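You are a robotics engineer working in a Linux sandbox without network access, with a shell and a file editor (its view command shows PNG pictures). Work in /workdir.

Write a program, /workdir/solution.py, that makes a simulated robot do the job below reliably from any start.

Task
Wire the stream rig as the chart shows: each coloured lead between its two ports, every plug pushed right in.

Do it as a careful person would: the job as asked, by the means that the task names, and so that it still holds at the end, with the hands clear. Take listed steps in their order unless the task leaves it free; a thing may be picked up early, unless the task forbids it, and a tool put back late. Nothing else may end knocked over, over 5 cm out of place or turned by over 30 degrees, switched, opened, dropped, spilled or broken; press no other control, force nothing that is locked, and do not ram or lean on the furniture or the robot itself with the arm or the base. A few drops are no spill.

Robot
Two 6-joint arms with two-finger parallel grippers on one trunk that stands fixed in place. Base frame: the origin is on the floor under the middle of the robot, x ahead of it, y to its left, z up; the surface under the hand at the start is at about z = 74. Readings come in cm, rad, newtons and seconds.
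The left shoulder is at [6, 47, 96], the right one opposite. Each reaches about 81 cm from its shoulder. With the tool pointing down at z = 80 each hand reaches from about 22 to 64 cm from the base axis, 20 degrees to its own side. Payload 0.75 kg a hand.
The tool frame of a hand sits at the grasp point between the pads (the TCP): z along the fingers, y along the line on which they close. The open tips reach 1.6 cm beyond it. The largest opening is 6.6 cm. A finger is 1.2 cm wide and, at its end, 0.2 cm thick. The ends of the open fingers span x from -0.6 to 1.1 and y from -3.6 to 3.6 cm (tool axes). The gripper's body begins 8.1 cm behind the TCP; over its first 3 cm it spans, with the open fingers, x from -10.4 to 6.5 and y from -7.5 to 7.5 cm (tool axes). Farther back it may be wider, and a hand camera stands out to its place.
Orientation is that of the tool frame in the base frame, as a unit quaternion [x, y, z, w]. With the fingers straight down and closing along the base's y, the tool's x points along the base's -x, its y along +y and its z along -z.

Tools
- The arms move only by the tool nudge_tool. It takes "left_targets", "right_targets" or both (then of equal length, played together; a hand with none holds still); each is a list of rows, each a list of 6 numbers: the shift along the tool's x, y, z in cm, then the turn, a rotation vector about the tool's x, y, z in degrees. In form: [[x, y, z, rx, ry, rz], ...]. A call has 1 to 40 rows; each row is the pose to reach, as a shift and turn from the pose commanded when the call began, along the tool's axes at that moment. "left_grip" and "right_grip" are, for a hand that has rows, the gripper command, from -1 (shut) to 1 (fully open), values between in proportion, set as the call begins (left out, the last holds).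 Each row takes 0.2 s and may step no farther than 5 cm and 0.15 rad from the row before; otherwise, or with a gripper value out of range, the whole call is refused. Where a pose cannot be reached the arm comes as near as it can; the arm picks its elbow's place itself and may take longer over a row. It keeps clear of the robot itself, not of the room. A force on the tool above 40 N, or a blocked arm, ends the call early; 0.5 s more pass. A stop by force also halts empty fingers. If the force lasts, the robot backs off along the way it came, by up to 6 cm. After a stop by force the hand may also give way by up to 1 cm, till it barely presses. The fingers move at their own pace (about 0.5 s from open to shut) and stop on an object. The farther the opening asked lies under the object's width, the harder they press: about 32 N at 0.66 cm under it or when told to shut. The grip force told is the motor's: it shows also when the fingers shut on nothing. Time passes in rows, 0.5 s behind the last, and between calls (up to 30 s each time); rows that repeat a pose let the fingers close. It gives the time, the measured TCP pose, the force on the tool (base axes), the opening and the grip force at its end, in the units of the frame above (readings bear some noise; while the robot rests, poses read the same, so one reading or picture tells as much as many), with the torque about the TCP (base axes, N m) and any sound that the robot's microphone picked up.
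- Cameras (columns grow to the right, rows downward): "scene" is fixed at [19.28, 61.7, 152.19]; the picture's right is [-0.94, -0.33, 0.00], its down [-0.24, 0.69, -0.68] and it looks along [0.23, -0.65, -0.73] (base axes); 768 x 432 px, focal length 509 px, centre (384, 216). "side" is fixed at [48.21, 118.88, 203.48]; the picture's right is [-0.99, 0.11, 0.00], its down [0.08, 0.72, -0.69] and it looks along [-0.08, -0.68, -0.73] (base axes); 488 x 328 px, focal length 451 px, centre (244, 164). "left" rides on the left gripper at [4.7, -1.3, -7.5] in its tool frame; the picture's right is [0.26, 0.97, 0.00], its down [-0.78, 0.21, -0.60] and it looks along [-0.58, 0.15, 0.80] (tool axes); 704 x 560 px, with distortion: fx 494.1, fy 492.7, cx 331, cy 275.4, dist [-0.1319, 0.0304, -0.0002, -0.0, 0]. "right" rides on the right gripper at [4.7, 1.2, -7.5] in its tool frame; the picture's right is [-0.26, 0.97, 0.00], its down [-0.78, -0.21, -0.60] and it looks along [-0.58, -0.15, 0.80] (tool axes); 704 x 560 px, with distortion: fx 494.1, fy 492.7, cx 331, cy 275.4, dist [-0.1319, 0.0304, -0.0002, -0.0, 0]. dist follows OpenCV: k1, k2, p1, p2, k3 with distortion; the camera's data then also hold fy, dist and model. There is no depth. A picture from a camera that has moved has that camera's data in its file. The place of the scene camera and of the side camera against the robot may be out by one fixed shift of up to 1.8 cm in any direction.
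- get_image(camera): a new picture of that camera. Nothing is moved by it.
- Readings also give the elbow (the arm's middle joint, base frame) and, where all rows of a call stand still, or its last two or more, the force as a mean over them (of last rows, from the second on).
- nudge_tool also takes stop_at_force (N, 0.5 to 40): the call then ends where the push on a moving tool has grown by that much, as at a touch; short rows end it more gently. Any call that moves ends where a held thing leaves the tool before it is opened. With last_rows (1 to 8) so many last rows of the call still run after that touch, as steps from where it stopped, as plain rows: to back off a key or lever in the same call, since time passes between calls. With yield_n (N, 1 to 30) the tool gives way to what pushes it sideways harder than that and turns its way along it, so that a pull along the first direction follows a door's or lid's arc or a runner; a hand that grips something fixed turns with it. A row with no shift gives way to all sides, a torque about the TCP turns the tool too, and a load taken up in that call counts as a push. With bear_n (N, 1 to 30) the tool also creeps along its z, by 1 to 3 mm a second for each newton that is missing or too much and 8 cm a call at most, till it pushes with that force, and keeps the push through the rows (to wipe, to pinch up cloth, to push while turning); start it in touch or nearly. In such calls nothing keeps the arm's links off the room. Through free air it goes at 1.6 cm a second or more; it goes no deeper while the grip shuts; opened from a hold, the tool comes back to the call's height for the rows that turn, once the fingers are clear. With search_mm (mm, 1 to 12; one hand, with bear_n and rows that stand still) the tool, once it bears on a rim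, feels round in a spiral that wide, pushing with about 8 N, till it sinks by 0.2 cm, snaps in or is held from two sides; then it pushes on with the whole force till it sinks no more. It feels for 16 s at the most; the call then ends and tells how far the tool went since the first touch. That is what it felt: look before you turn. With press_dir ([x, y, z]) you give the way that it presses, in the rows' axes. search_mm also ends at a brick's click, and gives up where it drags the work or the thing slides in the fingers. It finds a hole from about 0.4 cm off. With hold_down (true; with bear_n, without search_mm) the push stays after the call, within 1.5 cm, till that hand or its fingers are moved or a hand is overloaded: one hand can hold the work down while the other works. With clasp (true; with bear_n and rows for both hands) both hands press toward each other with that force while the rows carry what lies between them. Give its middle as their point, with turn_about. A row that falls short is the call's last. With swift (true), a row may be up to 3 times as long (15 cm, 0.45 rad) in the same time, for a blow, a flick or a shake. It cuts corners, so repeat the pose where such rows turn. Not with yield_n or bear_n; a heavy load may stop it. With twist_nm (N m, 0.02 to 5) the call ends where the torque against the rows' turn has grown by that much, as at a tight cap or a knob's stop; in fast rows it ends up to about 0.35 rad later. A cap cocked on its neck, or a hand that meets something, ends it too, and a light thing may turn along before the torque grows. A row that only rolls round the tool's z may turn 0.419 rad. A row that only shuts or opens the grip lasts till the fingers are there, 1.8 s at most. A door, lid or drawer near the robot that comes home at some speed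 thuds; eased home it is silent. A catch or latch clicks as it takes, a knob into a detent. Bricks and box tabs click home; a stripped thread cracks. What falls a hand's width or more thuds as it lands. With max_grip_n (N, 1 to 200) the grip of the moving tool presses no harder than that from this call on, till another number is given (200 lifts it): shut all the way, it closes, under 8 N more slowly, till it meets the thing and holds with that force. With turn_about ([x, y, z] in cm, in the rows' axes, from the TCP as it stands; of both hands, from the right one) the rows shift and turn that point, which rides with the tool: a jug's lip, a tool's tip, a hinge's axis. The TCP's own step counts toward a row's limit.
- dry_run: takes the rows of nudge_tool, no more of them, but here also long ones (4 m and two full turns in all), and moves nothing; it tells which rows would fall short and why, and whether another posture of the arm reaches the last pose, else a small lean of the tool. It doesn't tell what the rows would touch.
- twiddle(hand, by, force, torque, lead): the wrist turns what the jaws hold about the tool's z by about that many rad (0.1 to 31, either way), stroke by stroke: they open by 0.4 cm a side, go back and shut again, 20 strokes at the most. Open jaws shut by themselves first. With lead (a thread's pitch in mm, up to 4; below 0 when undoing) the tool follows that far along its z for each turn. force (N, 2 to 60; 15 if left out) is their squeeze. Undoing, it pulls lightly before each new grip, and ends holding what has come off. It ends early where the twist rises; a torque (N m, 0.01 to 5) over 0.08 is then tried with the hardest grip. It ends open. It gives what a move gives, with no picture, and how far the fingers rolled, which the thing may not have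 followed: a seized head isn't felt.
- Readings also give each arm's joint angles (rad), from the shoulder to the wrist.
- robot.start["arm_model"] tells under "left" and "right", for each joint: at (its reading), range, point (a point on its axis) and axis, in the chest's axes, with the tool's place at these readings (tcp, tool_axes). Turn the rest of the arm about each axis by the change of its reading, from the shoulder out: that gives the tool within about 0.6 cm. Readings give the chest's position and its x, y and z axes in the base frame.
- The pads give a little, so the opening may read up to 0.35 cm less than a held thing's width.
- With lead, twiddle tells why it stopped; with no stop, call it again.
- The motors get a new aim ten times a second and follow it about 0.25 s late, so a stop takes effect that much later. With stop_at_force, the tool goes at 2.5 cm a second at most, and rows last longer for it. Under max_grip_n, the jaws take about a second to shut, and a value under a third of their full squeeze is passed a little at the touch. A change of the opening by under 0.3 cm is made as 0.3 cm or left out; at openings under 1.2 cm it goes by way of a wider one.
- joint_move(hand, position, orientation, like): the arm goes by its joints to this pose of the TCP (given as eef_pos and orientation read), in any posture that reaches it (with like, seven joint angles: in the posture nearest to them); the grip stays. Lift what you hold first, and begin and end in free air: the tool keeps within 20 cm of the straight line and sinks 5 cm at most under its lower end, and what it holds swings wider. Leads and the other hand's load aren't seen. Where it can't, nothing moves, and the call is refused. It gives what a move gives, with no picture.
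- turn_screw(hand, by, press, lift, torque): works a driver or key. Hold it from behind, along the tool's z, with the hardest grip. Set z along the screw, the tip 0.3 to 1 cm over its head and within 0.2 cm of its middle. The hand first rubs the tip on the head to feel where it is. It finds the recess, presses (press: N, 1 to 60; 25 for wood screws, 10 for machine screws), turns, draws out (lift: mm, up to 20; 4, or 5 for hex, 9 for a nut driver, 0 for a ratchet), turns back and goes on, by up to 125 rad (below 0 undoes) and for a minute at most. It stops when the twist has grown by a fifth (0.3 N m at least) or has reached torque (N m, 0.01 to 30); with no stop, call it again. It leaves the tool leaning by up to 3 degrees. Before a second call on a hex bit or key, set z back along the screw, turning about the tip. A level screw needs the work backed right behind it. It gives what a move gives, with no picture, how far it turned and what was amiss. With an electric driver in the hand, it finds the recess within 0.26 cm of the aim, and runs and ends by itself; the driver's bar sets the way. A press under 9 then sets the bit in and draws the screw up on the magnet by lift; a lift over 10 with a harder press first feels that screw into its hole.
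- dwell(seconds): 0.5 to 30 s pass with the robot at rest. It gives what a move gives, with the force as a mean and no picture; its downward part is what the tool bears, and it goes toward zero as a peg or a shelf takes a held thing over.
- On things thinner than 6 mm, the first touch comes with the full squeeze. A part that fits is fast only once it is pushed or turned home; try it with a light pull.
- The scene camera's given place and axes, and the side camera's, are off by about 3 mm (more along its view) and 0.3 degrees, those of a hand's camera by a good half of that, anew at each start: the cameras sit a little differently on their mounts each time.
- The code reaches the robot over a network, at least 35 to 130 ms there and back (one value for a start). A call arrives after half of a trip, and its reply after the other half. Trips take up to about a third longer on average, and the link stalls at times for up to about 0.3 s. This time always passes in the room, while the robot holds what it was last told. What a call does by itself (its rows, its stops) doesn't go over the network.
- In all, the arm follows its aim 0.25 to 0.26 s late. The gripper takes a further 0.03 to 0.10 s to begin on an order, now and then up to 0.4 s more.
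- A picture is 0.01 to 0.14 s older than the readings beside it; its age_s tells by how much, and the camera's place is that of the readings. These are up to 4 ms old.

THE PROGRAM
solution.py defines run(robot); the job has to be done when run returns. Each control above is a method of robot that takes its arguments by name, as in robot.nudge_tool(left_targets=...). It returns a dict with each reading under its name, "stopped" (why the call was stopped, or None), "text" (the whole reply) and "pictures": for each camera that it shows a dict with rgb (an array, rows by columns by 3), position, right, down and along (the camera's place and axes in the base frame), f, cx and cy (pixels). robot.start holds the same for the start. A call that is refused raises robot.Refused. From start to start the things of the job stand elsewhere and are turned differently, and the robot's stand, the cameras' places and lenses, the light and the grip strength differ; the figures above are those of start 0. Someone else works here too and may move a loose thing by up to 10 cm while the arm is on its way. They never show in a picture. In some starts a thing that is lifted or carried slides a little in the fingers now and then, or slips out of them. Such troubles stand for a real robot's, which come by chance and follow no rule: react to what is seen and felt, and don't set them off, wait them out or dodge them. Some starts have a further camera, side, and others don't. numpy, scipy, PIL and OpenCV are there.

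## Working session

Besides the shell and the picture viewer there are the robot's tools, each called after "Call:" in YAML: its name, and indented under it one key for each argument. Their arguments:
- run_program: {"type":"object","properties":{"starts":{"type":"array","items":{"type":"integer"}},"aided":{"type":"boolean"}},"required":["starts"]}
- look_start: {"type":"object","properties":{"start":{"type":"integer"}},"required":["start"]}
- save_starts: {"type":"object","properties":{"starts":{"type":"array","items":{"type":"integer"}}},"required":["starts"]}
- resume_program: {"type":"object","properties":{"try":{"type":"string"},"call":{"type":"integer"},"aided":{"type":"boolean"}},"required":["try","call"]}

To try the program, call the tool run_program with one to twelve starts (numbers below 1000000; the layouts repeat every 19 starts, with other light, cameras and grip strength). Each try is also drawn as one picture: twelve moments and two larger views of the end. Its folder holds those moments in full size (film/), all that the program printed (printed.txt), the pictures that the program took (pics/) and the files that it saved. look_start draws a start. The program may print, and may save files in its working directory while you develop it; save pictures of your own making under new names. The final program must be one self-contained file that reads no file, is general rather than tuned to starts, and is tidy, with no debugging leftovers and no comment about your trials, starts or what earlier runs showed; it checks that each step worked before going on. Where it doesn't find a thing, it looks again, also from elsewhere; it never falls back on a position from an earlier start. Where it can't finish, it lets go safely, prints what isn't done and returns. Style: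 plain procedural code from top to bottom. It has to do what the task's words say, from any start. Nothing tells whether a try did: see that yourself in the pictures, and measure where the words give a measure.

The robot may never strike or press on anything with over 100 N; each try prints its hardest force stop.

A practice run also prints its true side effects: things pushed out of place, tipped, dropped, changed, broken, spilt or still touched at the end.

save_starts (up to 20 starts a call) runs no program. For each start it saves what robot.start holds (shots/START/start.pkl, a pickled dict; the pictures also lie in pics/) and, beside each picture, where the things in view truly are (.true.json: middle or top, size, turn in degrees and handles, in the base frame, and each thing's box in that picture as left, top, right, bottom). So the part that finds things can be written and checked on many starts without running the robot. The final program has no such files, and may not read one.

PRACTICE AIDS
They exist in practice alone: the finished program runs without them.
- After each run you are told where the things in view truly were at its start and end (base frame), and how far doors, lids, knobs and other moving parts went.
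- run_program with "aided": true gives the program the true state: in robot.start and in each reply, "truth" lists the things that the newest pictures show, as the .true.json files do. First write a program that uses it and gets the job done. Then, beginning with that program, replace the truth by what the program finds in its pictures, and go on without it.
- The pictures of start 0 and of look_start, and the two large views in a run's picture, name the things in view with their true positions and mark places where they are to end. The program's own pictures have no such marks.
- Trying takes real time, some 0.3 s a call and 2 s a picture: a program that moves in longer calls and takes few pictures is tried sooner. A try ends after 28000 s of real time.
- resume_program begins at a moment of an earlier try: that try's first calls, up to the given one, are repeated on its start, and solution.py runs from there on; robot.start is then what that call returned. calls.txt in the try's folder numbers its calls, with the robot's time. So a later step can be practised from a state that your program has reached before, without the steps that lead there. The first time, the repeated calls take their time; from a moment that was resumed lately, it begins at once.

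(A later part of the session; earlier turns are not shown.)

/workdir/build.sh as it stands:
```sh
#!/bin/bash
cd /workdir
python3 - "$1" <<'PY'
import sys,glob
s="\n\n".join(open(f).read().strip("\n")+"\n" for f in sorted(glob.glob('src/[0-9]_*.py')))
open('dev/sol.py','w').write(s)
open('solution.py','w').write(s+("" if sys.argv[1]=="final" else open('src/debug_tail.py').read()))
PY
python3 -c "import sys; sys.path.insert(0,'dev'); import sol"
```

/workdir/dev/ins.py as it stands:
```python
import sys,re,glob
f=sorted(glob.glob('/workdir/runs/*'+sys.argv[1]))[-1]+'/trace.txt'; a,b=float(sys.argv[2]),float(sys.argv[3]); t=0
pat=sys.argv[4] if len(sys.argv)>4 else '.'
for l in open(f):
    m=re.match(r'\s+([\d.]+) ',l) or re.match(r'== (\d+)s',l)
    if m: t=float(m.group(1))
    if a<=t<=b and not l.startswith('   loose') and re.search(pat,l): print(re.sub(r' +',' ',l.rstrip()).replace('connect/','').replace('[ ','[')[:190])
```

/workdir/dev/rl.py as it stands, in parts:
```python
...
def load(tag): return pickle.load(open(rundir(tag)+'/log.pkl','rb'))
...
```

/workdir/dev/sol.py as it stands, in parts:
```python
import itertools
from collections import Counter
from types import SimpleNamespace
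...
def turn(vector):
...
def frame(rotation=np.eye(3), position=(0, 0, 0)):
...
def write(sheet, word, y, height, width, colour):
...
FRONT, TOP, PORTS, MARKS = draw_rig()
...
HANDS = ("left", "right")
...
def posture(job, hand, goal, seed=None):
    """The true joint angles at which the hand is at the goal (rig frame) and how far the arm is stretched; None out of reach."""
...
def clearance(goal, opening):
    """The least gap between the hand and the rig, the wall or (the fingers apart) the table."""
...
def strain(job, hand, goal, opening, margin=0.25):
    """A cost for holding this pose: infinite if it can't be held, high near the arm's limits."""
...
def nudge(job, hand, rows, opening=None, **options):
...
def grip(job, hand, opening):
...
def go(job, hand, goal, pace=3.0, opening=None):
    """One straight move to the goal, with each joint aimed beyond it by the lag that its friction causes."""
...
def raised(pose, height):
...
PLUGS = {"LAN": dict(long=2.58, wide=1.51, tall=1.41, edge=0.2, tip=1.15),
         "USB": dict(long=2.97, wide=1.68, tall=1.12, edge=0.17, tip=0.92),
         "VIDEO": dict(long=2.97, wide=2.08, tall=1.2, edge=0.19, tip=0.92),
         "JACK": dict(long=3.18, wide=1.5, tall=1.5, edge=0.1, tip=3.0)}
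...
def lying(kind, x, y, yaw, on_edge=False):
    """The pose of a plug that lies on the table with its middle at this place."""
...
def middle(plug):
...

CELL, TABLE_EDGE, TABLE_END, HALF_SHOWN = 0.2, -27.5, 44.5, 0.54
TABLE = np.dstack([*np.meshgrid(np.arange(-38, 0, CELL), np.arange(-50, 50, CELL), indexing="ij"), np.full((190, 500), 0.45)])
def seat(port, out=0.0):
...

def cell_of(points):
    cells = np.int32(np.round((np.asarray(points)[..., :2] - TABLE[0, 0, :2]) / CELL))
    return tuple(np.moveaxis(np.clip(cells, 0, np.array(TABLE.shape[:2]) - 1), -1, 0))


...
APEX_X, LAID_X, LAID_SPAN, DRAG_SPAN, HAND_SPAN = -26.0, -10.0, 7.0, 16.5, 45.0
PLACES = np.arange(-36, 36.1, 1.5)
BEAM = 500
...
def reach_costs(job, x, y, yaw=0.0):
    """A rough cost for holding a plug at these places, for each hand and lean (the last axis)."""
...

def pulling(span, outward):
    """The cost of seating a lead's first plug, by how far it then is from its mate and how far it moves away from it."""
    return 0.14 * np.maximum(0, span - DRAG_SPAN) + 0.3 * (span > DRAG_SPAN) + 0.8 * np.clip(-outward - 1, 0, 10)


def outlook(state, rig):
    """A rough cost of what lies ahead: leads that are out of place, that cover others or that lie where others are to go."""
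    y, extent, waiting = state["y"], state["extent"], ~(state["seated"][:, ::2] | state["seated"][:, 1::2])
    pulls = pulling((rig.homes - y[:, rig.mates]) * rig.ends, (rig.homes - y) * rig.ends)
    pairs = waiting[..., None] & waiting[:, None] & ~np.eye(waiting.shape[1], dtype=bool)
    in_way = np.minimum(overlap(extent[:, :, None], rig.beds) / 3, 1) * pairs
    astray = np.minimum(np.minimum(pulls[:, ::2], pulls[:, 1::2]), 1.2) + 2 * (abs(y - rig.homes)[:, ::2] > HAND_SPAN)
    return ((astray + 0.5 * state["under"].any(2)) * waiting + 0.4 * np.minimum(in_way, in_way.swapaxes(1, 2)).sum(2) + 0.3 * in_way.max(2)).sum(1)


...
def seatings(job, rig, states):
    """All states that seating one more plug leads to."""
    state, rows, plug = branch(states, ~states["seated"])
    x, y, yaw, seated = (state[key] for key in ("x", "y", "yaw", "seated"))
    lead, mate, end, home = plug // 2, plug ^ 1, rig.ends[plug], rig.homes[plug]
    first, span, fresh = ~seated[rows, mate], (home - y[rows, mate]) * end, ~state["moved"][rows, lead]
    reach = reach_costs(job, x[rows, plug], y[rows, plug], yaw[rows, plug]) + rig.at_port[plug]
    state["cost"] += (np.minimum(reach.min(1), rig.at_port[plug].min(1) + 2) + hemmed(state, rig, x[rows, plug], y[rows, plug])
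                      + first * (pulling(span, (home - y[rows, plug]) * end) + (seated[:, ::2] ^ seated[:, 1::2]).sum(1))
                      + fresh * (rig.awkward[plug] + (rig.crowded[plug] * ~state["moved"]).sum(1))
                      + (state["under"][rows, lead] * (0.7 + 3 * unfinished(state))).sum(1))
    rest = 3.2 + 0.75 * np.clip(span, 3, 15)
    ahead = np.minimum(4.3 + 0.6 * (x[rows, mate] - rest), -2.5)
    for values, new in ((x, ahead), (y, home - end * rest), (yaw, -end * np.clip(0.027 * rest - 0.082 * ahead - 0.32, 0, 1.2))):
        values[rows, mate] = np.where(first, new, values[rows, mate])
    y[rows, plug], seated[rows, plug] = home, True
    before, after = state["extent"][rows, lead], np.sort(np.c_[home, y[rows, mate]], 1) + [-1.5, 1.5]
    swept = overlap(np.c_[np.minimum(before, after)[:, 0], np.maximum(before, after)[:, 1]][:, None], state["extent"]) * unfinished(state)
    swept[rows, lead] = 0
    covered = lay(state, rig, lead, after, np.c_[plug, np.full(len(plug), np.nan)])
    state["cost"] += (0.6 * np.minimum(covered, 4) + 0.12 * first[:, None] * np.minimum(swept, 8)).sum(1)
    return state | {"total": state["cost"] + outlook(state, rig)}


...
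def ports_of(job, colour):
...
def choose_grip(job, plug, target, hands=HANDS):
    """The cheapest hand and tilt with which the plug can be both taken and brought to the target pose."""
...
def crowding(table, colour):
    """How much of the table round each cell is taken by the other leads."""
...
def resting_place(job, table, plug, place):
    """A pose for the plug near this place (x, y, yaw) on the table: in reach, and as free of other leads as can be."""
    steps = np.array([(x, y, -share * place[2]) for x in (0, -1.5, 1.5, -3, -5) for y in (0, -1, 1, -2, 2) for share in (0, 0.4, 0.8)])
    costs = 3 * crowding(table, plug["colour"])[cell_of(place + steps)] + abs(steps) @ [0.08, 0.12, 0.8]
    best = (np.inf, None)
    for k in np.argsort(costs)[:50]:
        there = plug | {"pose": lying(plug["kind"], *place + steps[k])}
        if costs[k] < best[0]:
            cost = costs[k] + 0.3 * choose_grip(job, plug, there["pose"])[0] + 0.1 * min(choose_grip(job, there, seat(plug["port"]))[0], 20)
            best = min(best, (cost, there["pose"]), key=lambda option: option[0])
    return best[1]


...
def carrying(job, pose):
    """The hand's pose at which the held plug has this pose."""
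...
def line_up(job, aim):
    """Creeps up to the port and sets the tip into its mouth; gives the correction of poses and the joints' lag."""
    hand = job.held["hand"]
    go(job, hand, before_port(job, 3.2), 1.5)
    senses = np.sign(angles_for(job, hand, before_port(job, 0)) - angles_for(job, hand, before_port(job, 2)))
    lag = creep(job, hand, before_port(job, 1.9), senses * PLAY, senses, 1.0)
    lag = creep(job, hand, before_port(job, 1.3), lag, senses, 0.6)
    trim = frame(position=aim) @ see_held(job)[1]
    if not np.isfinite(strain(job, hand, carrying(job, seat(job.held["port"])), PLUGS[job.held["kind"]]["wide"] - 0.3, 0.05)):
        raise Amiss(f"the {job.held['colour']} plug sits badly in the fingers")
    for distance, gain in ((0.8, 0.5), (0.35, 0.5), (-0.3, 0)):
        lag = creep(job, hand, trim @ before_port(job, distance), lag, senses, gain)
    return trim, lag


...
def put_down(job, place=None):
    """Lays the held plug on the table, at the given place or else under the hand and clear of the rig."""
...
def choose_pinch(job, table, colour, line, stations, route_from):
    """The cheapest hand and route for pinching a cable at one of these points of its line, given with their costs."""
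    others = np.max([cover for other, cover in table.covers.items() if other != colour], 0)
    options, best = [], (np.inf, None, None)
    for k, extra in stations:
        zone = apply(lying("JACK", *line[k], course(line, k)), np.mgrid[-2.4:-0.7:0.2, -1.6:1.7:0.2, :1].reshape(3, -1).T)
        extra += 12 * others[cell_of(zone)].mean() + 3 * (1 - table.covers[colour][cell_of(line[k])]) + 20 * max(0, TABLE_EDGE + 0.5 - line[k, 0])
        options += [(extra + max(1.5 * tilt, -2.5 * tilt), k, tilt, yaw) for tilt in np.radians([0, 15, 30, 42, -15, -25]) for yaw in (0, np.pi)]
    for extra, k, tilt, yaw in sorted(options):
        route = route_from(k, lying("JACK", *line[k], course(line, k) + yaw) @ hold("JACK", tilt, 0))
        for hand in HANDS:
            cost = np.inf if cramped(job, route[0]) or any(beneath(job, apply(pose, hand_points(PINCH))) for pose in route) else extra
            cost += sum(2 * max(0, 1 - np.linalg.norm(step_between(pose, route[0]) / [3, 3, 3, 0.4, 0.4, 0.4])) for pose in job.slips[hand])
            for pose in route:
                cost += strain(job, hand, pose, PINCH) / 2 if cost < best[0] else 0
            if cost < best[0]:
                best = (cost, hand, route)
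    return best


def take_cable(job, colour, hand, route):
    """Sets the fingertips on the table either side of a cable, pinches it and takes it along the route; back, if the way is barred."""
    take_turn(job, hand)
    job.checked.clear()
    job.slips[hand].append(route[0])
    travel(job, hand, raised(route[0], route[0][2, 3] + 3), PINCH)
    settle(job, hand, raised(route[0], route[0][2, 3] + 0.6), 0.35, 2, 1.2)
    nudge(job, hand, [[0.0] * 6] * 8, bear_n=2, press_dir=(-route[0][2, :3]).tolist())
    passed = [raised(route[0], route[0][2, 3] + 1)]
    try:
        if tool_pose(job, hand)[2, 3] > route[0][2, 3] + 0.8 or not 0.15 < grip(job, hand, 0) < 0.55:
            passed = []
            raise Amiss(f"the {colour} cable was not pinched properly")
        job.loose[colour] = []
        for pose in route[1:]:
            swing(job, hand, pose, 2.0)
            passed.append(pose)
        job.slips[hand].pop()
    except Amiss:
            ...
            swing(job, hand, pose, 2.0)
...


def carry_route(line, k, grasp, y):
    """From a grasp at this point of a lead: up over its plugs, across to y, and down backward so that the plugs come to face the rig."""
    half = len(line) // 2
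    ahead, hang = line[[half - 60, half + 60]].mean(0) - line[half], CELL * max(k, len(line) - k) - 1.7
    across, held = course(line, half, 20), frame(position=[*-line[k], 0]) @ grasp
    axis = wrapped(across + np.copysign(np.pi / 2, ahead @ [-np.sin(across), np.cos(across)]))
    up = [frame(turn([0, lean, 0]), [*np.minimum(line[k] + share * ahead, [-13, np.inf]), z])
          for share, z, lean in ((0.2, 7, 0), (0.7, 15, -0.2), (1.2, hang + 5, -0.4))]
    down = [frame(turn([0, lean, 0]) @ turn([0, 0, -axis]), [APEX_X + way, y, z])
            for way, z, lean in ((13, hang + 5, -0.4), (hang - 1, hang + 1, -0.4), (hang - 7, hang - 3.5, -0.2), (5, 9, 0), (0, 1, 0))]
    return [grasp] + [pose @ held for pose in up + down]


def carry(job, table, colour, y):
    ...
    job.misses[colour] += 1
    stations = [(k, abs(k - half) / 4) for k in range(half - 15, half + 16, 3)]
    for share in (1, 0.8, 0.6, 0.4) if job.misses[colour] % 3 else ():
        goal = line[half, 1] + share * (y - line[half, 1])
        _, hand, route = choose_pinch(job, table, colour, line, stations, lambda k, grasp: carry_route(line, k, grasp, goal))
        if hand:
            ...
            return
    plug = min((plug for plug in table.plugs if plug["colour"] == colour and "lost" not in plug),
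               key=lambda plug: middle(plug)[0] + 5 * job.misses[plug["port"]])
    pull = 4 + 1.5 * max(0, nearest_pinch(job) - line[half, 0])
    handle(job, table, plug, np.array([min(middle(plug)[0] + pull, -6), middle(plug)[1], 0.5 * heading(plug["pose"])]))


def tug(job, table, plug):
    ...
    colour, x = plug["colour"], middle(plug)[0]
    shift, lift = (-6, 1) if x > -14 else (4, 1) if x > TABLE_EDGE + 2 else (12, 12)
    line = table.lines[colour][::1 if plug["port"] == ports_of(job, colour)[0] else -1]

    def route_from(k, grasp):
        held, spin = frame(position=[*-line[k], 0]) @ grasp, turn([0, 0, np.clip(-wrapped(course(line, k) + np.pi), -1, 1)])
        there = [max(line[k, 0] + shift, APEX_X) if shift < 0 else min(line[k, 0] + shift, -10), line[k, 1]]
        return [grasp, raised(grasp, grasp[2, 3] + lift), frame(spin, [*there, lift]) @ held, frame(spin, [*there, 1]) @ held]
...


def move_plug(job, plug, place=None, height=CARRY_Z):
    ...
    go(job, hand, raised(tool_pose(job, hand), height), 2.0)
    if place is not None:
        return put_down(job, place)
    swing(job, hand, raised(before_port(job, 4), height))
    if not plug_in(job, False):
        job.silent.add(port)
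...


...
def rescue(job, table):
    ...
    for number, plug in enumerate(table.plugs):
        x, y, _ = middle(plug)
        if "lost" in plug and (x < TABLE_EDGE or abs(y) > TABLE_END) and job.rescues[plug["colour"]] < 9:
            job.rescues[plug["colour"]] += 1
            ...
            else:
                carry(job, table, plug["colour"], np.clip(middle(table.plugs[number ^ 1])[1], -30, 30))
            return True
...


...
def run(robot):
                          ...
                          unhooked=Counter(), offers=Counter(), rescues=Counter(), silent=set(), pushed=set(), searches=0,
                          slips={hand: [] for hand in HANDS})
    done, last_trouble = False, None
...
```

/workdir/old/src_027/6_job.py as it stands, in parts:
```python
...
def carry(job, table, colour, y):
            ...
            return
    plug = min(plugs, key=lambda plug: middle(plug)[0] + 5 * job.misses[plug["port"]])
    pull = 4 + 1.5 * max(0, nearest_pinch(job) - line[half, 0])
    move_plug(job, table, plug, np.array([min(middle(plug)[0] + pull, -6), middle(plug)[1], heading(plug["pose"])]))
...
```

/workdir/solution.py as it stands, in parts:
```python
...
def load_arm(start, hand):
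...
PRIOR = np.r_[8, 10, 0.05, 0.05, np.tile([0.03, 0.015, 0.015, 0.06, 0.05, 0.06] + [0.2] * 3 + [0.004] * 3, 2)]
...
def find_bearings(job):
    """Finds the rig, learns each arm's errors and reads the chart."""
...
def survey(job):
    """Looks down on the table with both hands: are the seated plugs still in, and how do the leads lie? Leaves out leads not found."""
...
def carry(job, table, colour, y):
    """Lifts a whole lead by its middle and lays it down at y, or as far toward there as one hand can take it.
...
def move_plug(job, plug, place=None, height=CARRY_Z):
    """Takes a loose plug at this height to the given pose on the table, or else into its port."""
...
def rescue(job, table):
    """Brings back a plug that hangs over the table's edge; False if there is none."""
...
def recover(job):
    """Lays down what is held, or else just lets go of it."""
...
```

```bash
cd /workdir/dev; python3 ins.py 032_start48 975 1046 | cut -c1-170; python3 rl.py 032_start48 3 0.6 - 117 118 119 120 121 122
```

```text
 975.1 l travel/swing/go [-13.36 19.83 42.01] [78. -9. -36.] F [2. -2. -2.] w 6.58
 pic 115 l survey/look marks 50 True [-0.02 -0.01 -0.03]
 pic 116 r survey/look marks 49 True [-0.01 0. -0. ]
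 plan #29 | un G<P
 moves 10.0 Rr Kl>-4 Bl Br Kl>31 Pl Pr Kr Kl
== 975s Rr(-9.0,5.0,-23;0.98)
 980.0 l travel/swing/go [-16.33 13.55 27.36] [48. -21. 19.] F [0. -0. 2.] w 6.58
 982.8 l travel/swing/go [-15.09 7.62 8.12] [-24. 1. 46.] F [1. -2. 2.] w 6.58
 pic 117 l move_plug/find_again/look marks 23 True [-0. 0.05 0.02]
 again Rr(-8.8,4.9,-23;0.99) z 0.57 [-23. 0. -0.]
 take left 45 [0.45 0.7 ] 0.2
 984.6 l take_hold/settle/go [-9.53 5.51 3.78] [-23. 0. 44.] F [-4. 5. 3.] w 2.79
 985.4 l take_hold/settle/go [-9.85 5.06 3.87] [-23. -0. 44.] F [-3. 6. 2.] w 2.79
 986.4 l take_hold/settle/go [-9.74 4.95 2.21] [-24. -0. 45.] F [-1. 1. 4.] w 2.79
 987.2 l take_hold/settle/go [-9.78 5.2 1.91] [-24. 0. 44.] F [-3. 4. 5.] w 2.81
 988.3 l move_plug/take_hold/grip [-9.81 5.15 1.9 ] [-24. 0. 44.] F [-2. 0. 4.] w 1.58
 990.2 l handle/move_plug/go [-9.88 5.75 9.97] [-23. 1. 43.] F [2. -4. -6.] w 1.56 | tip [-6.75 4.83 4.52] [-23.1 1.5 1. ]
 991.6 l move_plug/swing/go [-7.22 -0.8 11.34] [0. -0. 45.] F [-4. 12. -1.] w 1.56 | tip [-3.78 -0.4 5.98] [0.2 -0.2 -0.5]
 993.0 l plug_in/line_up/go [-6.94 -1.19 6. ] [-1. -0. 45.] F [-5. 9. 2.] w 1.56 | tip [-3.5 -0.84 0.65] [-0.7 -0.1 -0.2]
 994.9 l line_up/creep/press [-5.35 -0.58 5.56] [-0. -0. 45.] F [-6. 10. 3.] w 1.56 | tip [-1.91 -0.18 0.2 ] [-0. -0.1 -0.2]
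 996.0 l line_up/creep/press [-4.8 -0.65 5.41] [-0. -0. 45.] F [-7. 11. 3.] w 1.56 | tip [-1.37 -0.27 0.05] [-0.2 -0. -0.2]
 pic 118 l line_up/see_held/look marks 4 True [-0.02 0.03 0.02]
 held at [-2.42 -0.62 3.96] ypr [-0.2 -4.8 0.3] match 0.96 seen 0.59 shift [-0.16 0.03 -0.16] [0. -4.8 0.4]
 997.6 l line_up/creep/press [-3.96 -0.47 5.61] [-0. -1. 40.] F [-8. 11. 2.] w 1.56 | tip [-0.82 -0.07 -0.1 ] [-0. 0.1 -0.2]
 998.6 l line_up/creep/press [-3.62 -0.51 5.61] [-0. -1. 40.] F [-7. 12. 2.] w 1.56 | tip [-0.48 -0.1 -0.11] [-0. 0.1 -0.2]
 999.8 l line_up/creep/press [-3.14 -0.56 5.58] [0. -1. 40.] F [-9. 13. 2.] w 1.56 | tip [-0.01 -0.14 -0.15] [0.1 0.4 -0.2]
 1001.5 l plug_in/shove/press [-3.11 -0.58 5.56] [0. -0. 40.] F [-17. 18. 5.] w 1.56 | tip [0.02 -0.14 -0.17] [0.4 0.5 0.2]
 1003.5 l plug_in/shove/press [-3.11 -0.57 5.49] [0. -0. 40.] F [-20. 14. 6.] w 1.56 | tip [0.02 -0.13 -0.24] [0.4 0.5 0.3]
 shove 7 USB False
 pic 119 l plug_in/see_held/look marks 6 True [0. -0.01 0.01]
 held at [-0.83 -0.53 3.88] ypr [0.3 -0.8 0.5] match 0.94 seen 0.57 shift [0.01 0. 0.03] [0.1 -1.2 0.1]
 1005.9 l move_plug/plug_in/go [-3.14 -0.66 5.57] [1. -0. 40.] F [-12. 16. 3.] w 1.56 | tip [0. -0.19 -0.12] [0.9 -0.7 0.4]
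 1007.0 l move_plug/plug_in/go [-4.55 -0.49 4.77] [0. 1. 39.] F [9. -14. -5.] w 1.56 | tip [-1.42 -0.03 -0.94] [0.4 -0.2 1. ]
 1008.1 l plug_in/line_up/go [-6.04 -0.31 5.72] [0. -0. 39.] F [8. -14. -6.] w 1.56 | tip [-2.92 0.12 0.01] [0.4 -0.2 0.1]
 1009.7 l line_up/creep/press [-4.86 -0.6 6.58] [0. -1. 39.] F [-7. 12. -0.] w 1.56 | tip [-1.73 -0.2 0.86] [0.3 -0.1 -0.7]
 1011.0 l line_up/creep/press [-4.63 -0.76 5.97] [-0. -0. 39.] F [-7. 13. 2.] w 1.56 | tip [-1.5 -0.36 0.25] [-0.4 -0.1 0.1]
 pic 120 l line_up/see_held/look marks 6 True [0.01 -0.01 -0. ]
 held at [-2.41 -0.73 4.36] ypr [-0.5 -1.3 0.1] match 0.96 seen 0.58 shift [-0.04 -0.01 0.09] [0.1 -1.3 -0. ]
!! AMISS the red plug sits badly in the fingers
 put None
 1012.4 l put_down/swing/go [-8.44 0.35 5.85] [1. -0. 38.] F [10. -11. -8.] w 1.56 | tip [-5.39 0.81 0.18] [1.1 -0.2 0.3]
 1013.8 l put_down/settle/go [-9.51 -1.1 3.39] [-0. -1. 38.] F [-2. 11. 2.] w 1.56 | tip [-6.45 -0.73 -2.26] [-0.2 -0.6 -0.7]
 1014.9 l put_down/settle/go [-9.78 -1. 2.44] [-1. -1. 38.] F [1. 2. 2.] w 1.56 | tip [-6.73 -0.64 -3.23] [-0.6 -0.2 -0.3]
 1019.1 l put_down/let_go/grip [-10.04 -1.09 2.22] [-1. -1. 37.] F [0. 3. 2.] w 2.79 | tip [-7. -0.75 -3.46] [-0.9 0.1 -0.2]
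 1020.5 l put_down/let_go/go [-10.02 -0.28 4.19] [-1. 1. 37.] F [11. -11. -9.] w 2.81
 1021.5 l park/travel/go [-9.84 0.81 5.99] [-0. 4. 36.] F [16. -19. -20.] w 2.79
 1022.5 l travel/swing/go [-10.32 1.22 5.11] [0. 4. 34.] F [-2. 4. -1.] w 6.6 stopped in row 2 (left hand): the force on the tool passed its limit at 40 N (th
!! AMISS stopped in row 2 (left hand): the force on the tool passed its limit at 40 N (the readings are from after the stop); the commanded pose is now the measured one
 1023.5 l park/travel/go [-9.38 1.92 8.66] [1. 5. 34.] F [5. -2. -8.] w 6.58
 1024.6 l travel/swing/go [-10.02 4.17 6.74] [5. 5. 28.] F [-0. 3. -2.] w 6.58 stopped in row 3 (left hand): the force on the tool passed its limit at 40 N (th
!! AMISS stopped in row 3 (left hand): the force on the tool passed its limit at 40 N (the readings are from after the stop); the commanded pose is now the measured one
 1025.7 l park/travel/go [-9.15 4.63 8.6 ] [6. 6. 28.] F [8. -5. -10.] w 6.54
 1026.8 l travel/swing/go [-9.65 6.43 6.74] [9. 6. 24.] F [-0. 5. -1.] w 6.56 stopped in row 3 (left hand): the force on the tool passed its limit at 40 N (th
!! AMISS stopped in row 3 (left hand): the force on the tool passed its limit at 40 N (the readings are from after the stop); the commanded pose is now the measured one
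 1027.8 l park/travel/go [-9.1 6.92 8.21] [9. 7. 24.] F [10. -8. -11.] w 6.51
 1028.9 l travel/swing/go [-9.32 8.4 7. ] [13. 7. 21.] F [1. 2. -2.] w 6.54 stopped in row 3 (left hand): the force on the tool passed its limit at 40 N (th
!! AMISS stopped in row 3 (left hand): the force on the tool passed its limit at 40 N (the readings are from after the stop); the commanded pose is now the measured one
 1029.9 l park/travel/go [-8.91 8.7 8.09] [13. 8. 20.] F [12. -8. -15.] w 6.46
 1030.9 l travel/swing/go [-9.2 9.74 6.82] [14. 8. 18.] F [3. 1. -4.] w 6.51 stopped in row 2 (left hand): the force on the tool passed its limit at 40 N (th
!! AMISS stopped in row 2 (left hand): the force on the tool passed its limit at 40 N (the readings are from after the stop); the commanded pose is now the measured one
 1032.0 l park/travel/go [-8.94 9.91 7.83] [14. 9. 18.] F [16. -16. -16.] w 6.43
 1033.0 l travel/swing/go [-9.1 10.34 7.32] [14. 10. 16.] F [4. -2. -5.] w 6.48 stopped in row 2 (left hand): the force on the tool passed its limit at 40 N (th
!! AMISS stopped in row 2 (left hand): the force on the tool passed its limit at 40 N (the readings are from after the stop); the commanded pose is now the measured one
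 1034.0 l park/travel/go [-8.92 10.47 8.02] [13. 10. 16.] F [13. -13. -14.] w 6.41
 1037.2 l travel/swing/go [-14.01 19.81 43.32] [79. -9. -36.] F [6. -3. 3.] w 6.6 heard: pop
 pic 121 l survey/look marks 52 True [-0.01 -0.01 -0.01]
 pic 122 r survey/look marks 50 True [-0.01 -0. -0. ]
 gap far yellow 5 0.33 at [-0.33 10.12 4.04] ypr [-2.1 -0.5 -0.3] match 0.93 seen 1.00
 gap far yellow 6 None at [0.04 4. 4.05] ypr [0. 0. 0.] match 0.00 seen 0.70
 1042.1 l travel/swing/go [-7.46 3.85 9.75] [0. 0. 40.] F [-5. 6. 2.] w 6.6
 pic 123 l survey/inspect/look marks 28 True [0.01 0.01 -0.01]
 gap near yellow 6 None at [0. 4. 4.05] ypr [0. 0. 0.] match 0.00 seen 0.20
 1043.6 l travel/swing/go [-7.12 7.17 12.81] [0. 1. 40.] F [4. -9. -4.] w 6.6
 pic 124 l survey/inspect/look marks 50 True [-0.01 0.02 0. ]
 gap near yellow 6 None at [0. 4. 4.05] ypr [0. 0. 0.] match 0.00 seen 0.30
 plan #30 | un G<P R<Y
 moves 15.5 Yr Rr Bl Br Kl>-4 Kl>31 Pl Pr Kr Kl
== 1044s Yr(-8.8,7.0,-53;0.98)
```

View /workdir/view/a.png

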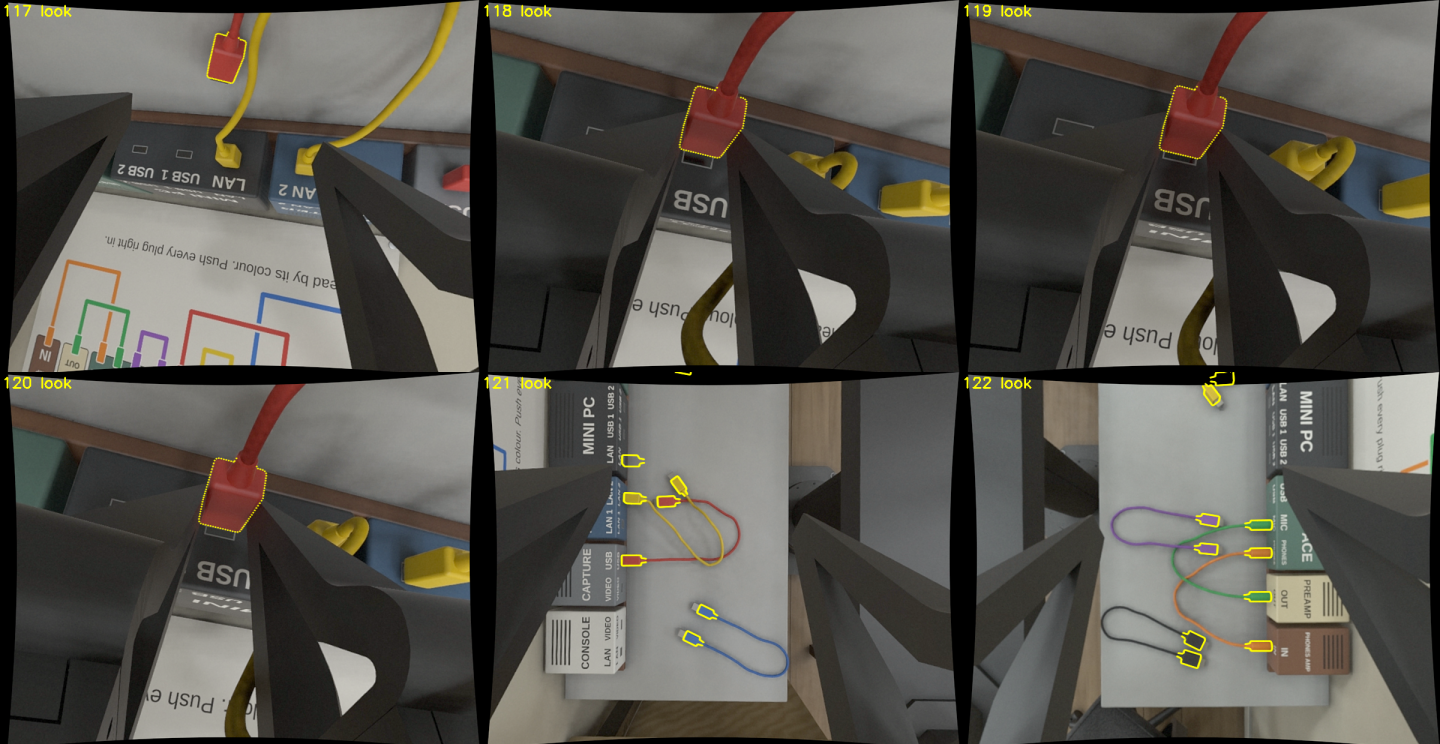

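```bash
cd /workdir/dev; cat t_mate.py; cat t_pl2.py
```

```text
import re,glob,sys,pickle,numpy as np
sys.path.insert(0,'.')
from sol import *
R=[]
for d in sorted(glob.glob('/workdir/runs/02[5-9]_*')+glob.glob('/workdir/runs/03*')):
    try: T=pickle.load(open(d+'/tables.pkl','rb'))
    except Exception as e: continue
    for k,(a,b) in enumerate(zip(T,T[1:])):
        new=set(b['gaps'])-set(a['gaps'])
        if len(new)!=1: continue
        port=new.pop(); A={p['port']:p for p in a['plugs']}; B={p['port']:p for p in b['plugs']}
        if port not in A: continue
        m=[q for q in A if q!=port and A[q]['colour']==A[port]['colour']]
        if not m or m[0] in a['gaps'] or m[0] not in B or 'lost' in B[m[0]] or 'lost' in A[m[0]] : continue
        m=m[0]; end=1 if port<m else -1; home=PORTS[port]['y']
        p,q,r=middle(A[port]),middle(A[m]),middle(B[m])
        R.append([p[0],(home-p[1])*end,-heading(A[port]['pose'])*end,q[0],(home-q[1])*end,-heading(A[m]['pose'])*end,r[0],(home-r[1])*end,-heading(B[m]['pose'])*end,A[m]['kind']=='JACK'])
R=np.array(R); np.save('mate.npy',R); print(len(R))
px,out,ph,qx,span,qh,rx,rs,rh,jack=R.T
rest=np.clip(span,6,16.5); ahead=np.minimum(qx-.45*(px+1.4),np.minimum(-3,np.sqrt(225-(rest-2)**2)-16)); yaw=np.clip(.075*rest-.045*ahead-.35,0,1.05)
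print('old err x',np.mean(rx-ahead).round(1),np.std(rx-ahead).round(1),'span',np.mean(rs-rest).round(1),np.std(rs-rest).round(1),'yaw',np.degrees([np.mean(rh-yaw),np.std(rh-yaw)]).round(0))
o=np.argsort(span)
for i in o[::max(1,len(o)//45)]: print('p x%.0f out%.0f h%.0f | mate x%.0f span%.1f h%.0f -> x%.1f span%.1f h%.0f'%(px[i],out[i],ph[i]*57.3,qx[i],span[i],qh[i]*57.3,rx[i],rs[i],rh[i]*57.3),'J'*int(jack[i]))
import sys,glob,pickle,time,re; sys.path.insert(0,'.')
from sol import *
WIR='blue black black red blue yellow yellow red purple purple green orange green orange'.split()
nm=lambda p:('K' if p['colour']=='black' else p['colour'][0].upper())+'lr'[p['port']!=WIR.index(p['colour'])]
def jobfor(t): return SimpleNamespace(arms=t['arms'],errors=t['errors'],gaps=t['gaps'],misses=Counter(),carries=Counter(),offers=Counter(),unhooked=Counter())
def show(tag,t):
    T=SimpleNamespace(**t); job=jobfor(t); t0=time.time(); mv=plan(job,T); cs=[nm(p)[0] for p in T.plugs[::2]]
    print(tag,'%.0fs %.1f'%(time.time()-t0,job.plan_cost),' '.join(f"{nm(p)[0]}{(middle(p)[1]+middle(q)[1])/2:.0f}" for p,q in sorted(zip(T.plugs[::2],T.plugs[1::2]),key=lambda p:-middle(p[0])[1])),*[f"{cs[a]}<{cs[b]}" for a,b in zip(*np.nonzero(T.under))],'|',' '.join(nm(p) if y is None else nm(p)[0]+'>%d'%y for p,y in mv),flush=True)
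if __name__=='__main__':
    if len(sys.argv)>1:
        for a in sys.argv[1:]:
            tag,ks=a.split(':'); T=pickle.load(open(sorted(glob.glob('/workdir/runs/*'+tag))[-1]+'/tables.pkl','rb'))
            for k in ks.split(','): show(tag+':'+k,T[int(k)])
    else:
        best={}
        for d in sorted(glob.glob('/workdir/runs/0[2-9]*_start*')):
            try: T=pickle.load(open(d+'/tables.pkl','rb'))
            except: continue
            if T and 'arms' in T[0] and not T[0]['gaps'] and len(T[0]['plugs'])==14: best[int(d.split('start')[1])%19]=T[0]
        for s in sorted(best): show('L%d'%s,best[s])
```

```bash
cd /workdir/dev; python3 t_mate.py | head -1; python3 - <<'E'
import numpy as np
from scipy.optimize import least_squares
np.set_printoptions(precision=2,suppress=True,linewidth=200)
px,out,ph,qx,span,qh,rx,rs,rh,jack=np.load('mate.npy').T
rest=3.2+.75*np.clip(span,3,15); ahead=np.minimum(4.3+.6*(qx-rest),-2.5)
print('now',np.std(rs-rest),np.std(rx-ahead),np.sort(abs(rs-rest))[-8:])
def fit(y,cols):
    X=np.c_[np.ones(len(y)),np.transpose(cols)]; c=least_squares(lambda c:X@c-y,np.zeros(X.shape[1]),loss='soft_l1').x; e=y-X@c; print(c,e.std().round(2),np.median(abs(e)).round(2),np.sort(abs(e))[-6:])
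s=np.clip(span,3,15); q=np.clip(qh,-.7,.7)
for cols in ([s],[s,q],[s,q,qx],[s,q*(15-s)/12],[s,q*(15-s)/12,qx*(15-s)/12],[s,q*(15-s)/12,px*(15-s)/12,out*(15-s)/12]): fit(rs,cols)
for cols in ([qx,rs],[qx,rs,px],[qx,s],[qx,rest],[qx,s,q],[qx,s,px],[qx,s,px,np.minimum(span,25)]): fit(rx,cols)
fit(rh,[rs,rx]); fit(rh,[s,rx,q])
for i in np.argsort(-abs(rs-rest))[:14]: print('p x%.0f out%.0f h%.0f | mate x%.0f span%.1f h%.0f -> x%.1f span%.1f h%.0f'%(px[i],out[i],ph[i]*57.3,qx[i],span[i],qh[i]*57.3,rx[i],rs[i],rh[i]*57.3),'J'*int(jack[i]))
E
```

```text
193
now 2.2537796855606813 1.633556697632806 [ 5.82  6.41  6.9   7.29  7.72  8.66  9.89 13.03]
[3.24 0.75] 2.26 0.7 [ 6.92  7.31  7.74  8.69  9.92 13.06]
[3.31 0.74 0.65] 2.25 0.7 [ 6.53  7.25  7.87  8.69  9.78 13.49]
[ 1.38  0.7   0.76 -0.22] 2.2 0.62 [ 6.61  7.27  7.82  9.14 10.62 13.82]
[3.3  0.74 1.57] 2.26 0.68 [ 6.94  7.17  7.76  8.63  9.51 14.04]
[-1.09  1.03  1.34 -0.36] 2.2 0.58 [ 6.96  7.13  7.78  9.18 10.78 14.12]
[-1.06  1.05  3.05 -0.35 -0.33] 2.17 0.49 [ 6.26  6.64  7.46  9.51 10.57 14.89]
[ 1.74  0.59 -0.4 ] 2.14 0.81 [5.13 5.67 5.7  6.9  8.26 9.13]
[ 1.1   0.87 -0.38 -0.33] 2.04 0.87 [4.98 5.11 5.47 6.06 7.56 8.56]
[ 2.55  0.61 -0.47] 1.63 0.83 [3.93 4.2  4.6  4.83 5.39 6.5 ]
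[ 4.55  0.61 -0.63] 1.63 0.83 [3.93 4.2  4.6  4.83 5.39 6.5 ]
[ 2.29  0.57 -0.47 -1.59] 1.6 0.77 [4.18 4.27 4.87 5.21 5.22 7.13]
[ 2.12  0.85 -0.46 -0.29] 1.57 0.83 [4.11 4.13 4.13 4.76 5.34 5.76]
[ 1.76  0.84 -0.23 -0.29 -0.19] 1.54 0.76 [3.98 4.14 4.22 4.59 5.12 6.55]
[-0.23  0.03 -0.06] 0.36 0.05 [0.85 0.87 0.88 0.94 1.15 4.01]
[-0.09  0.02 -0.06  0.28] 0.36 0.06 [0.69 0.71 0.91 1.03 1.78 3.77]
p x-10 out0 h-0 | mate x-10 span2.0 h34 -> x-6.0 span-7.6 h-72 
p x-8 out-6 h55 | mate x-13 span-4.4 h-17 -> x-13.3 span-4.4 h-17 
p x-12 out-1 h7 | mate x-11 span1.4 h-4 -> x-3.6 span-3.2 h-0 
p x-11 out19 h-1 | mate x-11 span21.9 h-6 -> x-12.1 span22.2 h67 
p x-9 out3 h17 | mate x-10 span4.6 h-7 -> x-4.1 span-0.7 h26 
p x-9 out12 h25 | mate x-13 span22.1 h47 -> x-11.3 span21.3 h103 
p x-9 out19 h16 | mate x-10 span22.0 h12 -> x-9.9 span20.9 h42 
p x-6 out14 h-50 | mate x-4 span19.9 h3 -> x-12.5 span8.6 h93 J
p x-12 out-1 h23 | mate x-14 span3.9 h23 -> x-6.1 span11.2 h34 
p x-14 out11 h-31 | mate x-15 span13.3 h2 -> x-13.8 span8.1 h102 J
p x-12 out-1 h23 | mate x-14 span3.9 h23 -> x-6.5 span11.0 h34 
p x-9 out21 h2 | mate x-10 span26.9 h-2 -> x-11.7 span18.4 h63 
p x-11 out8 h-16 | mate x-11 span11.8 h24 -> x-10.8 span8.2 h96 J
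p x-11 out11 h-12 | mate x-11 span16.8 h-14 -> x-11.7 span10.8 h46 
```

```bash
cd /workdir/dev; python3 - <<'E'
import numpy as np
from scipy.optimize import least_squares
np.set_printoptions(precision=3,suppress=True,linewidth=200)
px,out,ph,qx,span,qh,rx,rs,rh,jack=np.load('mate.npy').T
def fit(y,cols):
    X=np.c_[np.ones(len(y)),np.transpose(cols)]; c=least_squares(lambda c:X@c-y,np.zeros(X.shape[1]),loss='soft_l1').x; e=y-X@c; print(c,e.std().round(2),np.median(abs(e)).round(2)); return X@c
s=np.clip(span,3,15); q=np.clip(qh,-.7,.7)
r=fit(rs-s,[(15-s)*q,(15-s)*(px+out)])+s
a=np.minimum(fit(rx,[qx-r]),-2.5); fit(rh,[r,a]); fit(rh,[rs,rx])
E
cd ..; python3 - <<'E'
def edit(p,*pairs):
    s=open(p).read()
    for a,b in pairs:
        assert s.count(a)==1,(a,s.count(a)); s=s.replace(a,b)
    open(p,'w').write(s)
open('dev/ed.py','w').write('''def edit(p,*pairs):
    s=open(p).read()
    for a,b in pairs:
        assert s.count(a)==1,(a,s.count(a)); s=s.replace(a,b)
    open(p,'w').write(s)
''')
E
```

```text
[-0.377  0.247 -0.026] 2.18 0.47
[3.747 0.58 ] 1.76 0.85
[-0.355  0.041 -0.068] 0.37 0.08
[-0.232  0.034 -0.064] 0.36 0.05
```

```bash
cd /workdir; PYTHONPATH=dev python3 - <<'E'
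from ed import edit
edit('src/5_plan.py',
('''    rest = 3.2 + 0.75 * np.clip(span, 3, 15)
    ahead = np.minimum(4.3 + 0.6 * (x[rows, mate] - rest), -2.5)
    for values, new in ((x, ahead), (y, home - end * rest), (yaw, -end * np.clip(0.027 * rest - 0.082 * ahead - 0.32, 0, 1.2))):
''','''    slack, skew = np.clip(15 - span, 0, 12), np.clip(-end * yaw[rows, mate], -0.7, 0.7)
    rest = 14.6 - slack * (1 - 0.25 * skew + 0.026 * (x[rows, plug] + outward))
    ahead = np.minimum(3.75 + 0.58 * (x[rows, mate] - rest), -2.5)
    for values, new in ((x, ahead), (y, home - end * rest), (yaw, -end * sprung(ahead, rest))):
'''),
('''    reach = reach_costs(job, x[rows, plug], y[rows, plug], yaw[rows, plug]) + rig.at_port[plug]
''','''    outward, reach = (home - y[rows, plug]) * end, reach_costs(job, x[rows, plug], y[rows, plug], yaw[rows, plug]) + rig.at_port[plug]
'''),
('pulling(span, (home - y[rows, plug]) * end)','pulling(span, outward)'),
('''def outlook(state, rig):''','''def sprung(x, span):
    """The angle to which its cable turns a plug that lies at this x, this far to the side of its seated mate."""
    return np.clip(0.037 * span - 0.066 * x - 0.29, 0, 1.2)


def outlook(state, rig):'''),
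('PLACES = np.arange(-36, 36.1, 1.5)','PLACES = np.arange(-33, 33.1, 1.5)'))
edit('src/4_table.py',
('''def cell_of(points):''','''def overhang(point):
    """How far a point lies beyond the table's near edge or its ends."""
    return max(TABLE_EDGE - point[0], abs(point[1]) - TABLE_END)


def cell_of(points):'''),
('TABLE_END, HALF_SHOWN = 0.2, -27.5, 44.5,','TABLE_END, HALF_SHOWN = 0.2, -27.5, 44.0,'))
edit('src/6_job.py',
('''    steps = np.array([(x, y, -share * place[2]) for x in (0, -1.5, 1.5, -3, -5) for y in (0, -1, 1, -2, 2) for share in (0, 0.4, 0.8)])
    costs = 3 * crowding(table, plug["colour"])[cell_of(place + steps)] + abs(steps) @ [0.08, 0.12, 0.8]
    best = (np.inf, None)
    for k in np.argsort(costs)[:50]:
        there = plug | {"pose": lying(plug["kind"], *place + steps[k])}
        if costs[k] < best[0]:
            cost = costs[k] + 0.3 * choose_grip(job, plug, there["pose"])[0] + 0.1 * min(choose_grip(job, there, seat(plug["port"]))[0], 20)
            best = min(best, (cost, there["pose"]), key=lambda option: option[0])
    return best[1]
''','''    kind, mates = plug["kind"], [PORTS[port]["y"] for port in ports_of(job, plug["colour"]) if port in job.gaps]
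    steps = np.array([(x, y, -share * place[2]) for x in (0, -1.5, 1.5, -3, 3.5, -5) for y in (0, -1, 1, -2, 2, -4.5, 4.5, -7, 7) for share in (0, 0.7)])
    steps = steps[place[0] + steps[:, 0] < -PLUGS[kind]["tip"] - 3.5]
    costs = 3 * crowding(table, plug["colour"])[cell_of(place + steps)] + abs(steps) @ [0.08, 0.12, 0.8]
    costs += sum(np.maximum(0, 1.5 - np.linalg.norm((place + steps)[:, :2] - tried, axis=1) / 2) for tried in job.laid[plug["port"]])
    best = (np.inf, None)
    for k in np.argsort(costs):
        if costs[k] < best[0]:
            x, y, yaw = place + steps[k]
            later = plug | {"pose": lying(kind, x, y, np.copysign(sprung(x, abs(y - mates[0])), y - mates[0]) if mates else yaw)}
            cost = costs[k] + 0.3 * choose_grip(job, plug, lying(kind, x, y, yaw))[0] + 0.1 * min(choose_grip(job, later, seat(plug["port"]))[0], 20)
            best = min(best, (cost, lying(kind, x, y, yaw)), key=lambda option: option[0])
    return best[1]
'''),
('''    if place is not None:
        return put_down(job, place)
''','''    if place is not None:
        job.laid[port].append(middle(plug | {"pose": place})[:2])
        return put_down(job, place)
'''),
('''slips={hand: [] for hand in HANDS})''','''slips=defaultdict(list), laid=defaultdict(list))'''),
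('''    if not np.isfinite(strain(job, hand, carrying(job, seat(job.held["port"])), PLUGS[job.held["kind"]]["wide"] - 0.3, 0.05)):
''','''    end = carrying(job, seat(job.held["port"]))
    if clearance(end, PLUGS[job.held["kind"]]["wide"] - 0.3) < 0.05 or posture(job, hand, end)[0] is None:
'''),
('20 * max(0, TABLE_EDGE + 0.5 - line[k, 0])','20 * max(0, overhang(line[k]) + 0.5)'),
('''    nudge(job, hand, [[0.0] * 6] * 8, bear_n=2''','''    go(job, hand, raised(route[0], route[0][2, 3] + 0.1), 1.2)
    nudge(job, hand, [[0.0] * 6] * 8, bear_n=2'''),
('0.15 < grip(job, hand, 0) < 0.55','0.15 < grip(job, hand, 0) < 0.65'),
('''    half = len(line) // 2
    ahead, hang''','''    half = np.clip(len(line) // 2, k - 15, k + 15)
    ahead, hang'''),
('''    up = [frame(turn([0, lean, 0]), [*np.minimum(line[k] + share * ahead, [-13, np.inf]), z])
''','''    y -= np.clip(0.5 * ahead @ [-np.sin(axis), np.cos(axis)], -3, 3)
    up = [frame(turn([0, lean, 0]), [*np.clip(line[k] + share * ahead, [APEX_X, -39], [-13, 39]), z])
'''),
('''(hang - 1, hang + 1, -0.4), (hang - 7, hang - 3.5, -0.2)''','''(min(hang - 1, 20), hang + 1, -0.4), (min(hang - 7, 14), hang - 3.5, -0.2)'''),
('''    stations = [(k, abs(k - half) / 4) for k in range(half - 15, half + 16, 3)]
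''','''    plugs = [plug for plug in table.plugs if plug["colour"] == colour and "lost" not in plug]
    reach = 15 if len(plugs) == 2 else half - 48
    stations = [(k, abs(k - half) / 4) for k in range(half - reach, half + reach + 1, 3) if overhang(line[k]) < 0.3]
'''),
('''        goal = line[half, 1] + share * (y - line[half, 1])
''','''        goal = np.clip(line[half, 1] + share * (y - line[half, 1]), PLACES[0], PLACES[-1])
'''),
('''    plug = min((plug for plug in table.plugs if plug["colour"] == colour and "lost" not in plug),
               key=lambda plug: middle(plug)[0] + 5 * job.misses[plug["port"]])
''','''    plug = min(plugs, key=lambda plug: middle(plug)[0] + 5 * job.misses[plug["port"]])
'''),
('''min(middle(plug)[0] + pull, -6), middle(plug)[1], 0.5''','''min(middle(plug)[0] + pull, -6), np.clip(middle(plug)[1], -28, 28), 0.5'''),
('''    shift, lift = (-6, 1) if x > -14 else (4, 1) if x > TABLE_EDGE + 2 else (12, 12)
''','''    shift, lift = (12, 12) if overhang(middle(plug)) > -2 else (-6, 1) if x > -14 else (4, 1)
'''),
('''min(line[k, 0] + shift, -10), line[k, 1]]''','''min(line[k, 0] + shift, -10), np.clip(line[k, 1], lift - 42, 42 - lift)]'''),
('''        x, y, _ = middle(plug)
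        if "lost" in plug and (x < TABLE_EDGE or abs(y) > TABLE_END) and job.rescues''','''        if "lost" in plug and overhang(middle(plug)) > 0 and job.rescues'''),
('np.clip(middle(table.plugs[number ^ 1])[1], -30, 30)','np.clip(middle(table.plugs[number ^ 1])[1], -27, 27)'),
)
edit('src/1_core.py',('import Counter','import Counter, defaultdict'))
E
./build.sh dbg; cd dev; (python3 t_pl2.py > /tmp/p33.txt &) ; sed 's/arange(-33, 33.1/arange(-36, 36.1/' sol.py > /tmp/sol.py; cp t_pl2.py /tmp; cd /tmp; python3 t_pl2.py > /tmp/p36.txt; sleep 5; paste -d'\n' /tmp/p33.txt <(cut -d' ' -f1-3 /tmp/p36.txt) | cut -c1-200
```

```text
L0 3s 22.2 B23 R12 K12 P-1 Y-12 O-21 G-31 K<P P<K P<R R<K R<P | Y>33 O>-9 Gl Gr O>-25 Ol Or Pr Pl K>-10 Rr Rl Y>10 Yr Yl Bl Br K>31 Kr Kl
L0 3s 21.0
L2 3s 19.6 B34 R22 K9 P-3 Y-13 O-23 G-32 P<Y Y<P | G>-13 Or Ol K>-33 R>6 Bl Br K>18 Kl Kr R>18 G>-22 Y>7 Pr Pl Yl Yr R>10 Gl Gr Rr Rl
L2 3s 22.7
L5 3s 18.5 B33 R22 K11 P-1 Y-9 O-21 G-31 K<P P<K | Ol Or Gl Gr Y>-33 Pr Pl K>-4 R>7 Br Bl K>18 Kl Kr Rl Rr Y>3 Yl Yr
L5 3s 18.5
L6 3s 11.1 R22 B19 K9 P-2 Y-11 O-21 G-38 B<R P<Y | K>33 Y>9 Yr Yl R>9 O>-27 G>-13 Or Ol Gr Gl Kr Kl Bl Br P>-7 Pr Pl Rl Rr
L6 3s 11.0
L7 2s 13.0 B30 R19 K10 P-2 Y-9 O-22 G-35 Y<P | G>-13 Or Ol G>-21 Gl Gr P>-16 Y>3 K>-7 Yl Yr R>10 Rr Rl Bl Br K>31 Pl Pr Kr Kl
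L7 3s 13.0
L8 3s 11.1 B30 R17 K9 P7 Y-10 O-21 G-37 P<K | Y>-3 G>-13 Or Ol Gr Gl R>-33 Bl Br K>25 P>-15 Yl Yr R>10 Kl Kr Rr Rl Pl Pr
L8 3s 11.1
L9 3s 14.9 B33 R22 K10 P-1 Y-11 O-23 G-33 K<P | Ol Or Y>-21 Pr Pl R>-4 Bl Br K>25 Y>7 Yl Yr R>10 Kl Kr Rr Rl Gl Gr
L9 3s 15.0
L10 2s 12.4 B31 R19 K8 P8 Y-4 O-24 G-38 P<K | Y>-1 G>-13 Or Ol Gr Gl K>-33 P>-15 Yl Yr R>10 Rr Rl Bl Br K>-4 K>31 Kr Kl Pl Pr
L10 3s 12.4
L11 3s 13.9 B34 R23 K12 P1 Y-9 O-15 G-32 B<R Y<O | G>0 Or Ol Y>-33 G>-21 Pr Pl K>-4 R>6 Bl Br K>18 Kl Kr Rr Rl Gr Gl Y>3 Yl Yr
L11 3s 13.9
L12 3s 15.7 B36 R22 K10 P-0 Y-11 O-20 G-25 K<R R<K | O>-33 Gr Gl Ol Or Y>-33 Pr Pl R>3 K>24 Kl Kr Rr Rl Y>3 B>24 Br Bl Yl Yr
L12 3s 18.3
L15 2s 17.3 B22 R20 K11 P-2 Y-11 O-22 G-35 | K>33 Y>7 G>-13 Or Ol Gr Gl Pr Pl R>-4 Yl Yr K>9 Bl Br Kl Kr R>10 Rr Rl
L15 3s 13.9
L16 2s 11.0 B29 R19 K10 P-2 Y-12 O-21 G-30 | Y>-33 Pr Pl K>-10 Rl Rr Bl Br Y>3 K>31 Yl Yr O>-4 Gl Gr O>-25 Or Ol Kr Kl
L16 3s 10.9
L17 3s 13.8 B36 R23 K12 P3 Y-11 O-24 G-33 | K>33 Y>12 G>-13 Or Ol Gr Gl Pr Pl Yr Yl R>10 Rr Rl K>-4 B>27 Bl Br K>31 Kr Kl
L17 3s 13.7
L18 3s 14.3 B35 R22 K10 P0 Y-10 O-23 G-36 R<K | K>31 Y>15 G>-13 Or Ol P>-3 Gr Gl Pr Pl Y>1 Yl Yr R>10 Rr Rl K>-4 Bl Br K>31 Kr Kl
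L18 2s 13.5
```

```bash
cd /workdir; cat > dev/exp9.py <<'E'

def _main(robot):
    global PLACES
    job = SimpleNamespace(robot=robot, reading=robot.start, arms={hand: load_arm(robot.start, hand) for hand in HANDS},
                          lag={hand: np.zeros(6) for hand in HANDS}, errors=np.zeros(28), doubt=np.diag(PRIOR ** 2), sightings=[],
                          wiring=None, gaps={}, checked=set(), loose={}, blanks=[], held=None, misses=Counter(), carries=Counter(), unhooked=Counter(),
                          offers=Counter(), rescues=Counter(), silent=set(), pushed=set(), searches=0, slips=defaultdict(list), laid=defaultdict(list))
    find_bearings(job); usual = PLACES
    table = survey(job)
    for colour, side, how in (("blue", 1, "end"), ("green", -1, "edge"), ("orange", -1, "end"), ("red", 1, "edge")):
        try:
            a, b = [p for p in table.plugs if p["colour"] == colour][::side]
            y = middle(a)[1]
            if abs(y) < 26:
                carry(job, table, colour, side * 32); table = survey(job); a, b = [p for p in table.plugs if p["colour"] == colour][::side]
            move_plug(job, a, lying(a["kind"], -14, side * 48.5, side * 1.0) if how == "end" else lying(a["kind"], -31, side * 42, side * 1.5), 5)
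        except Amiss:
            recover(job)
        for _ in range(5):
            try:
                table = survey(job)
                if not rescue(job, table): break
            except Amiss:
                recover(job)
    survey(job)
E
./build.sh dbg; cat dev/exp9.py >> solution.py
```

```text
(no output)
```

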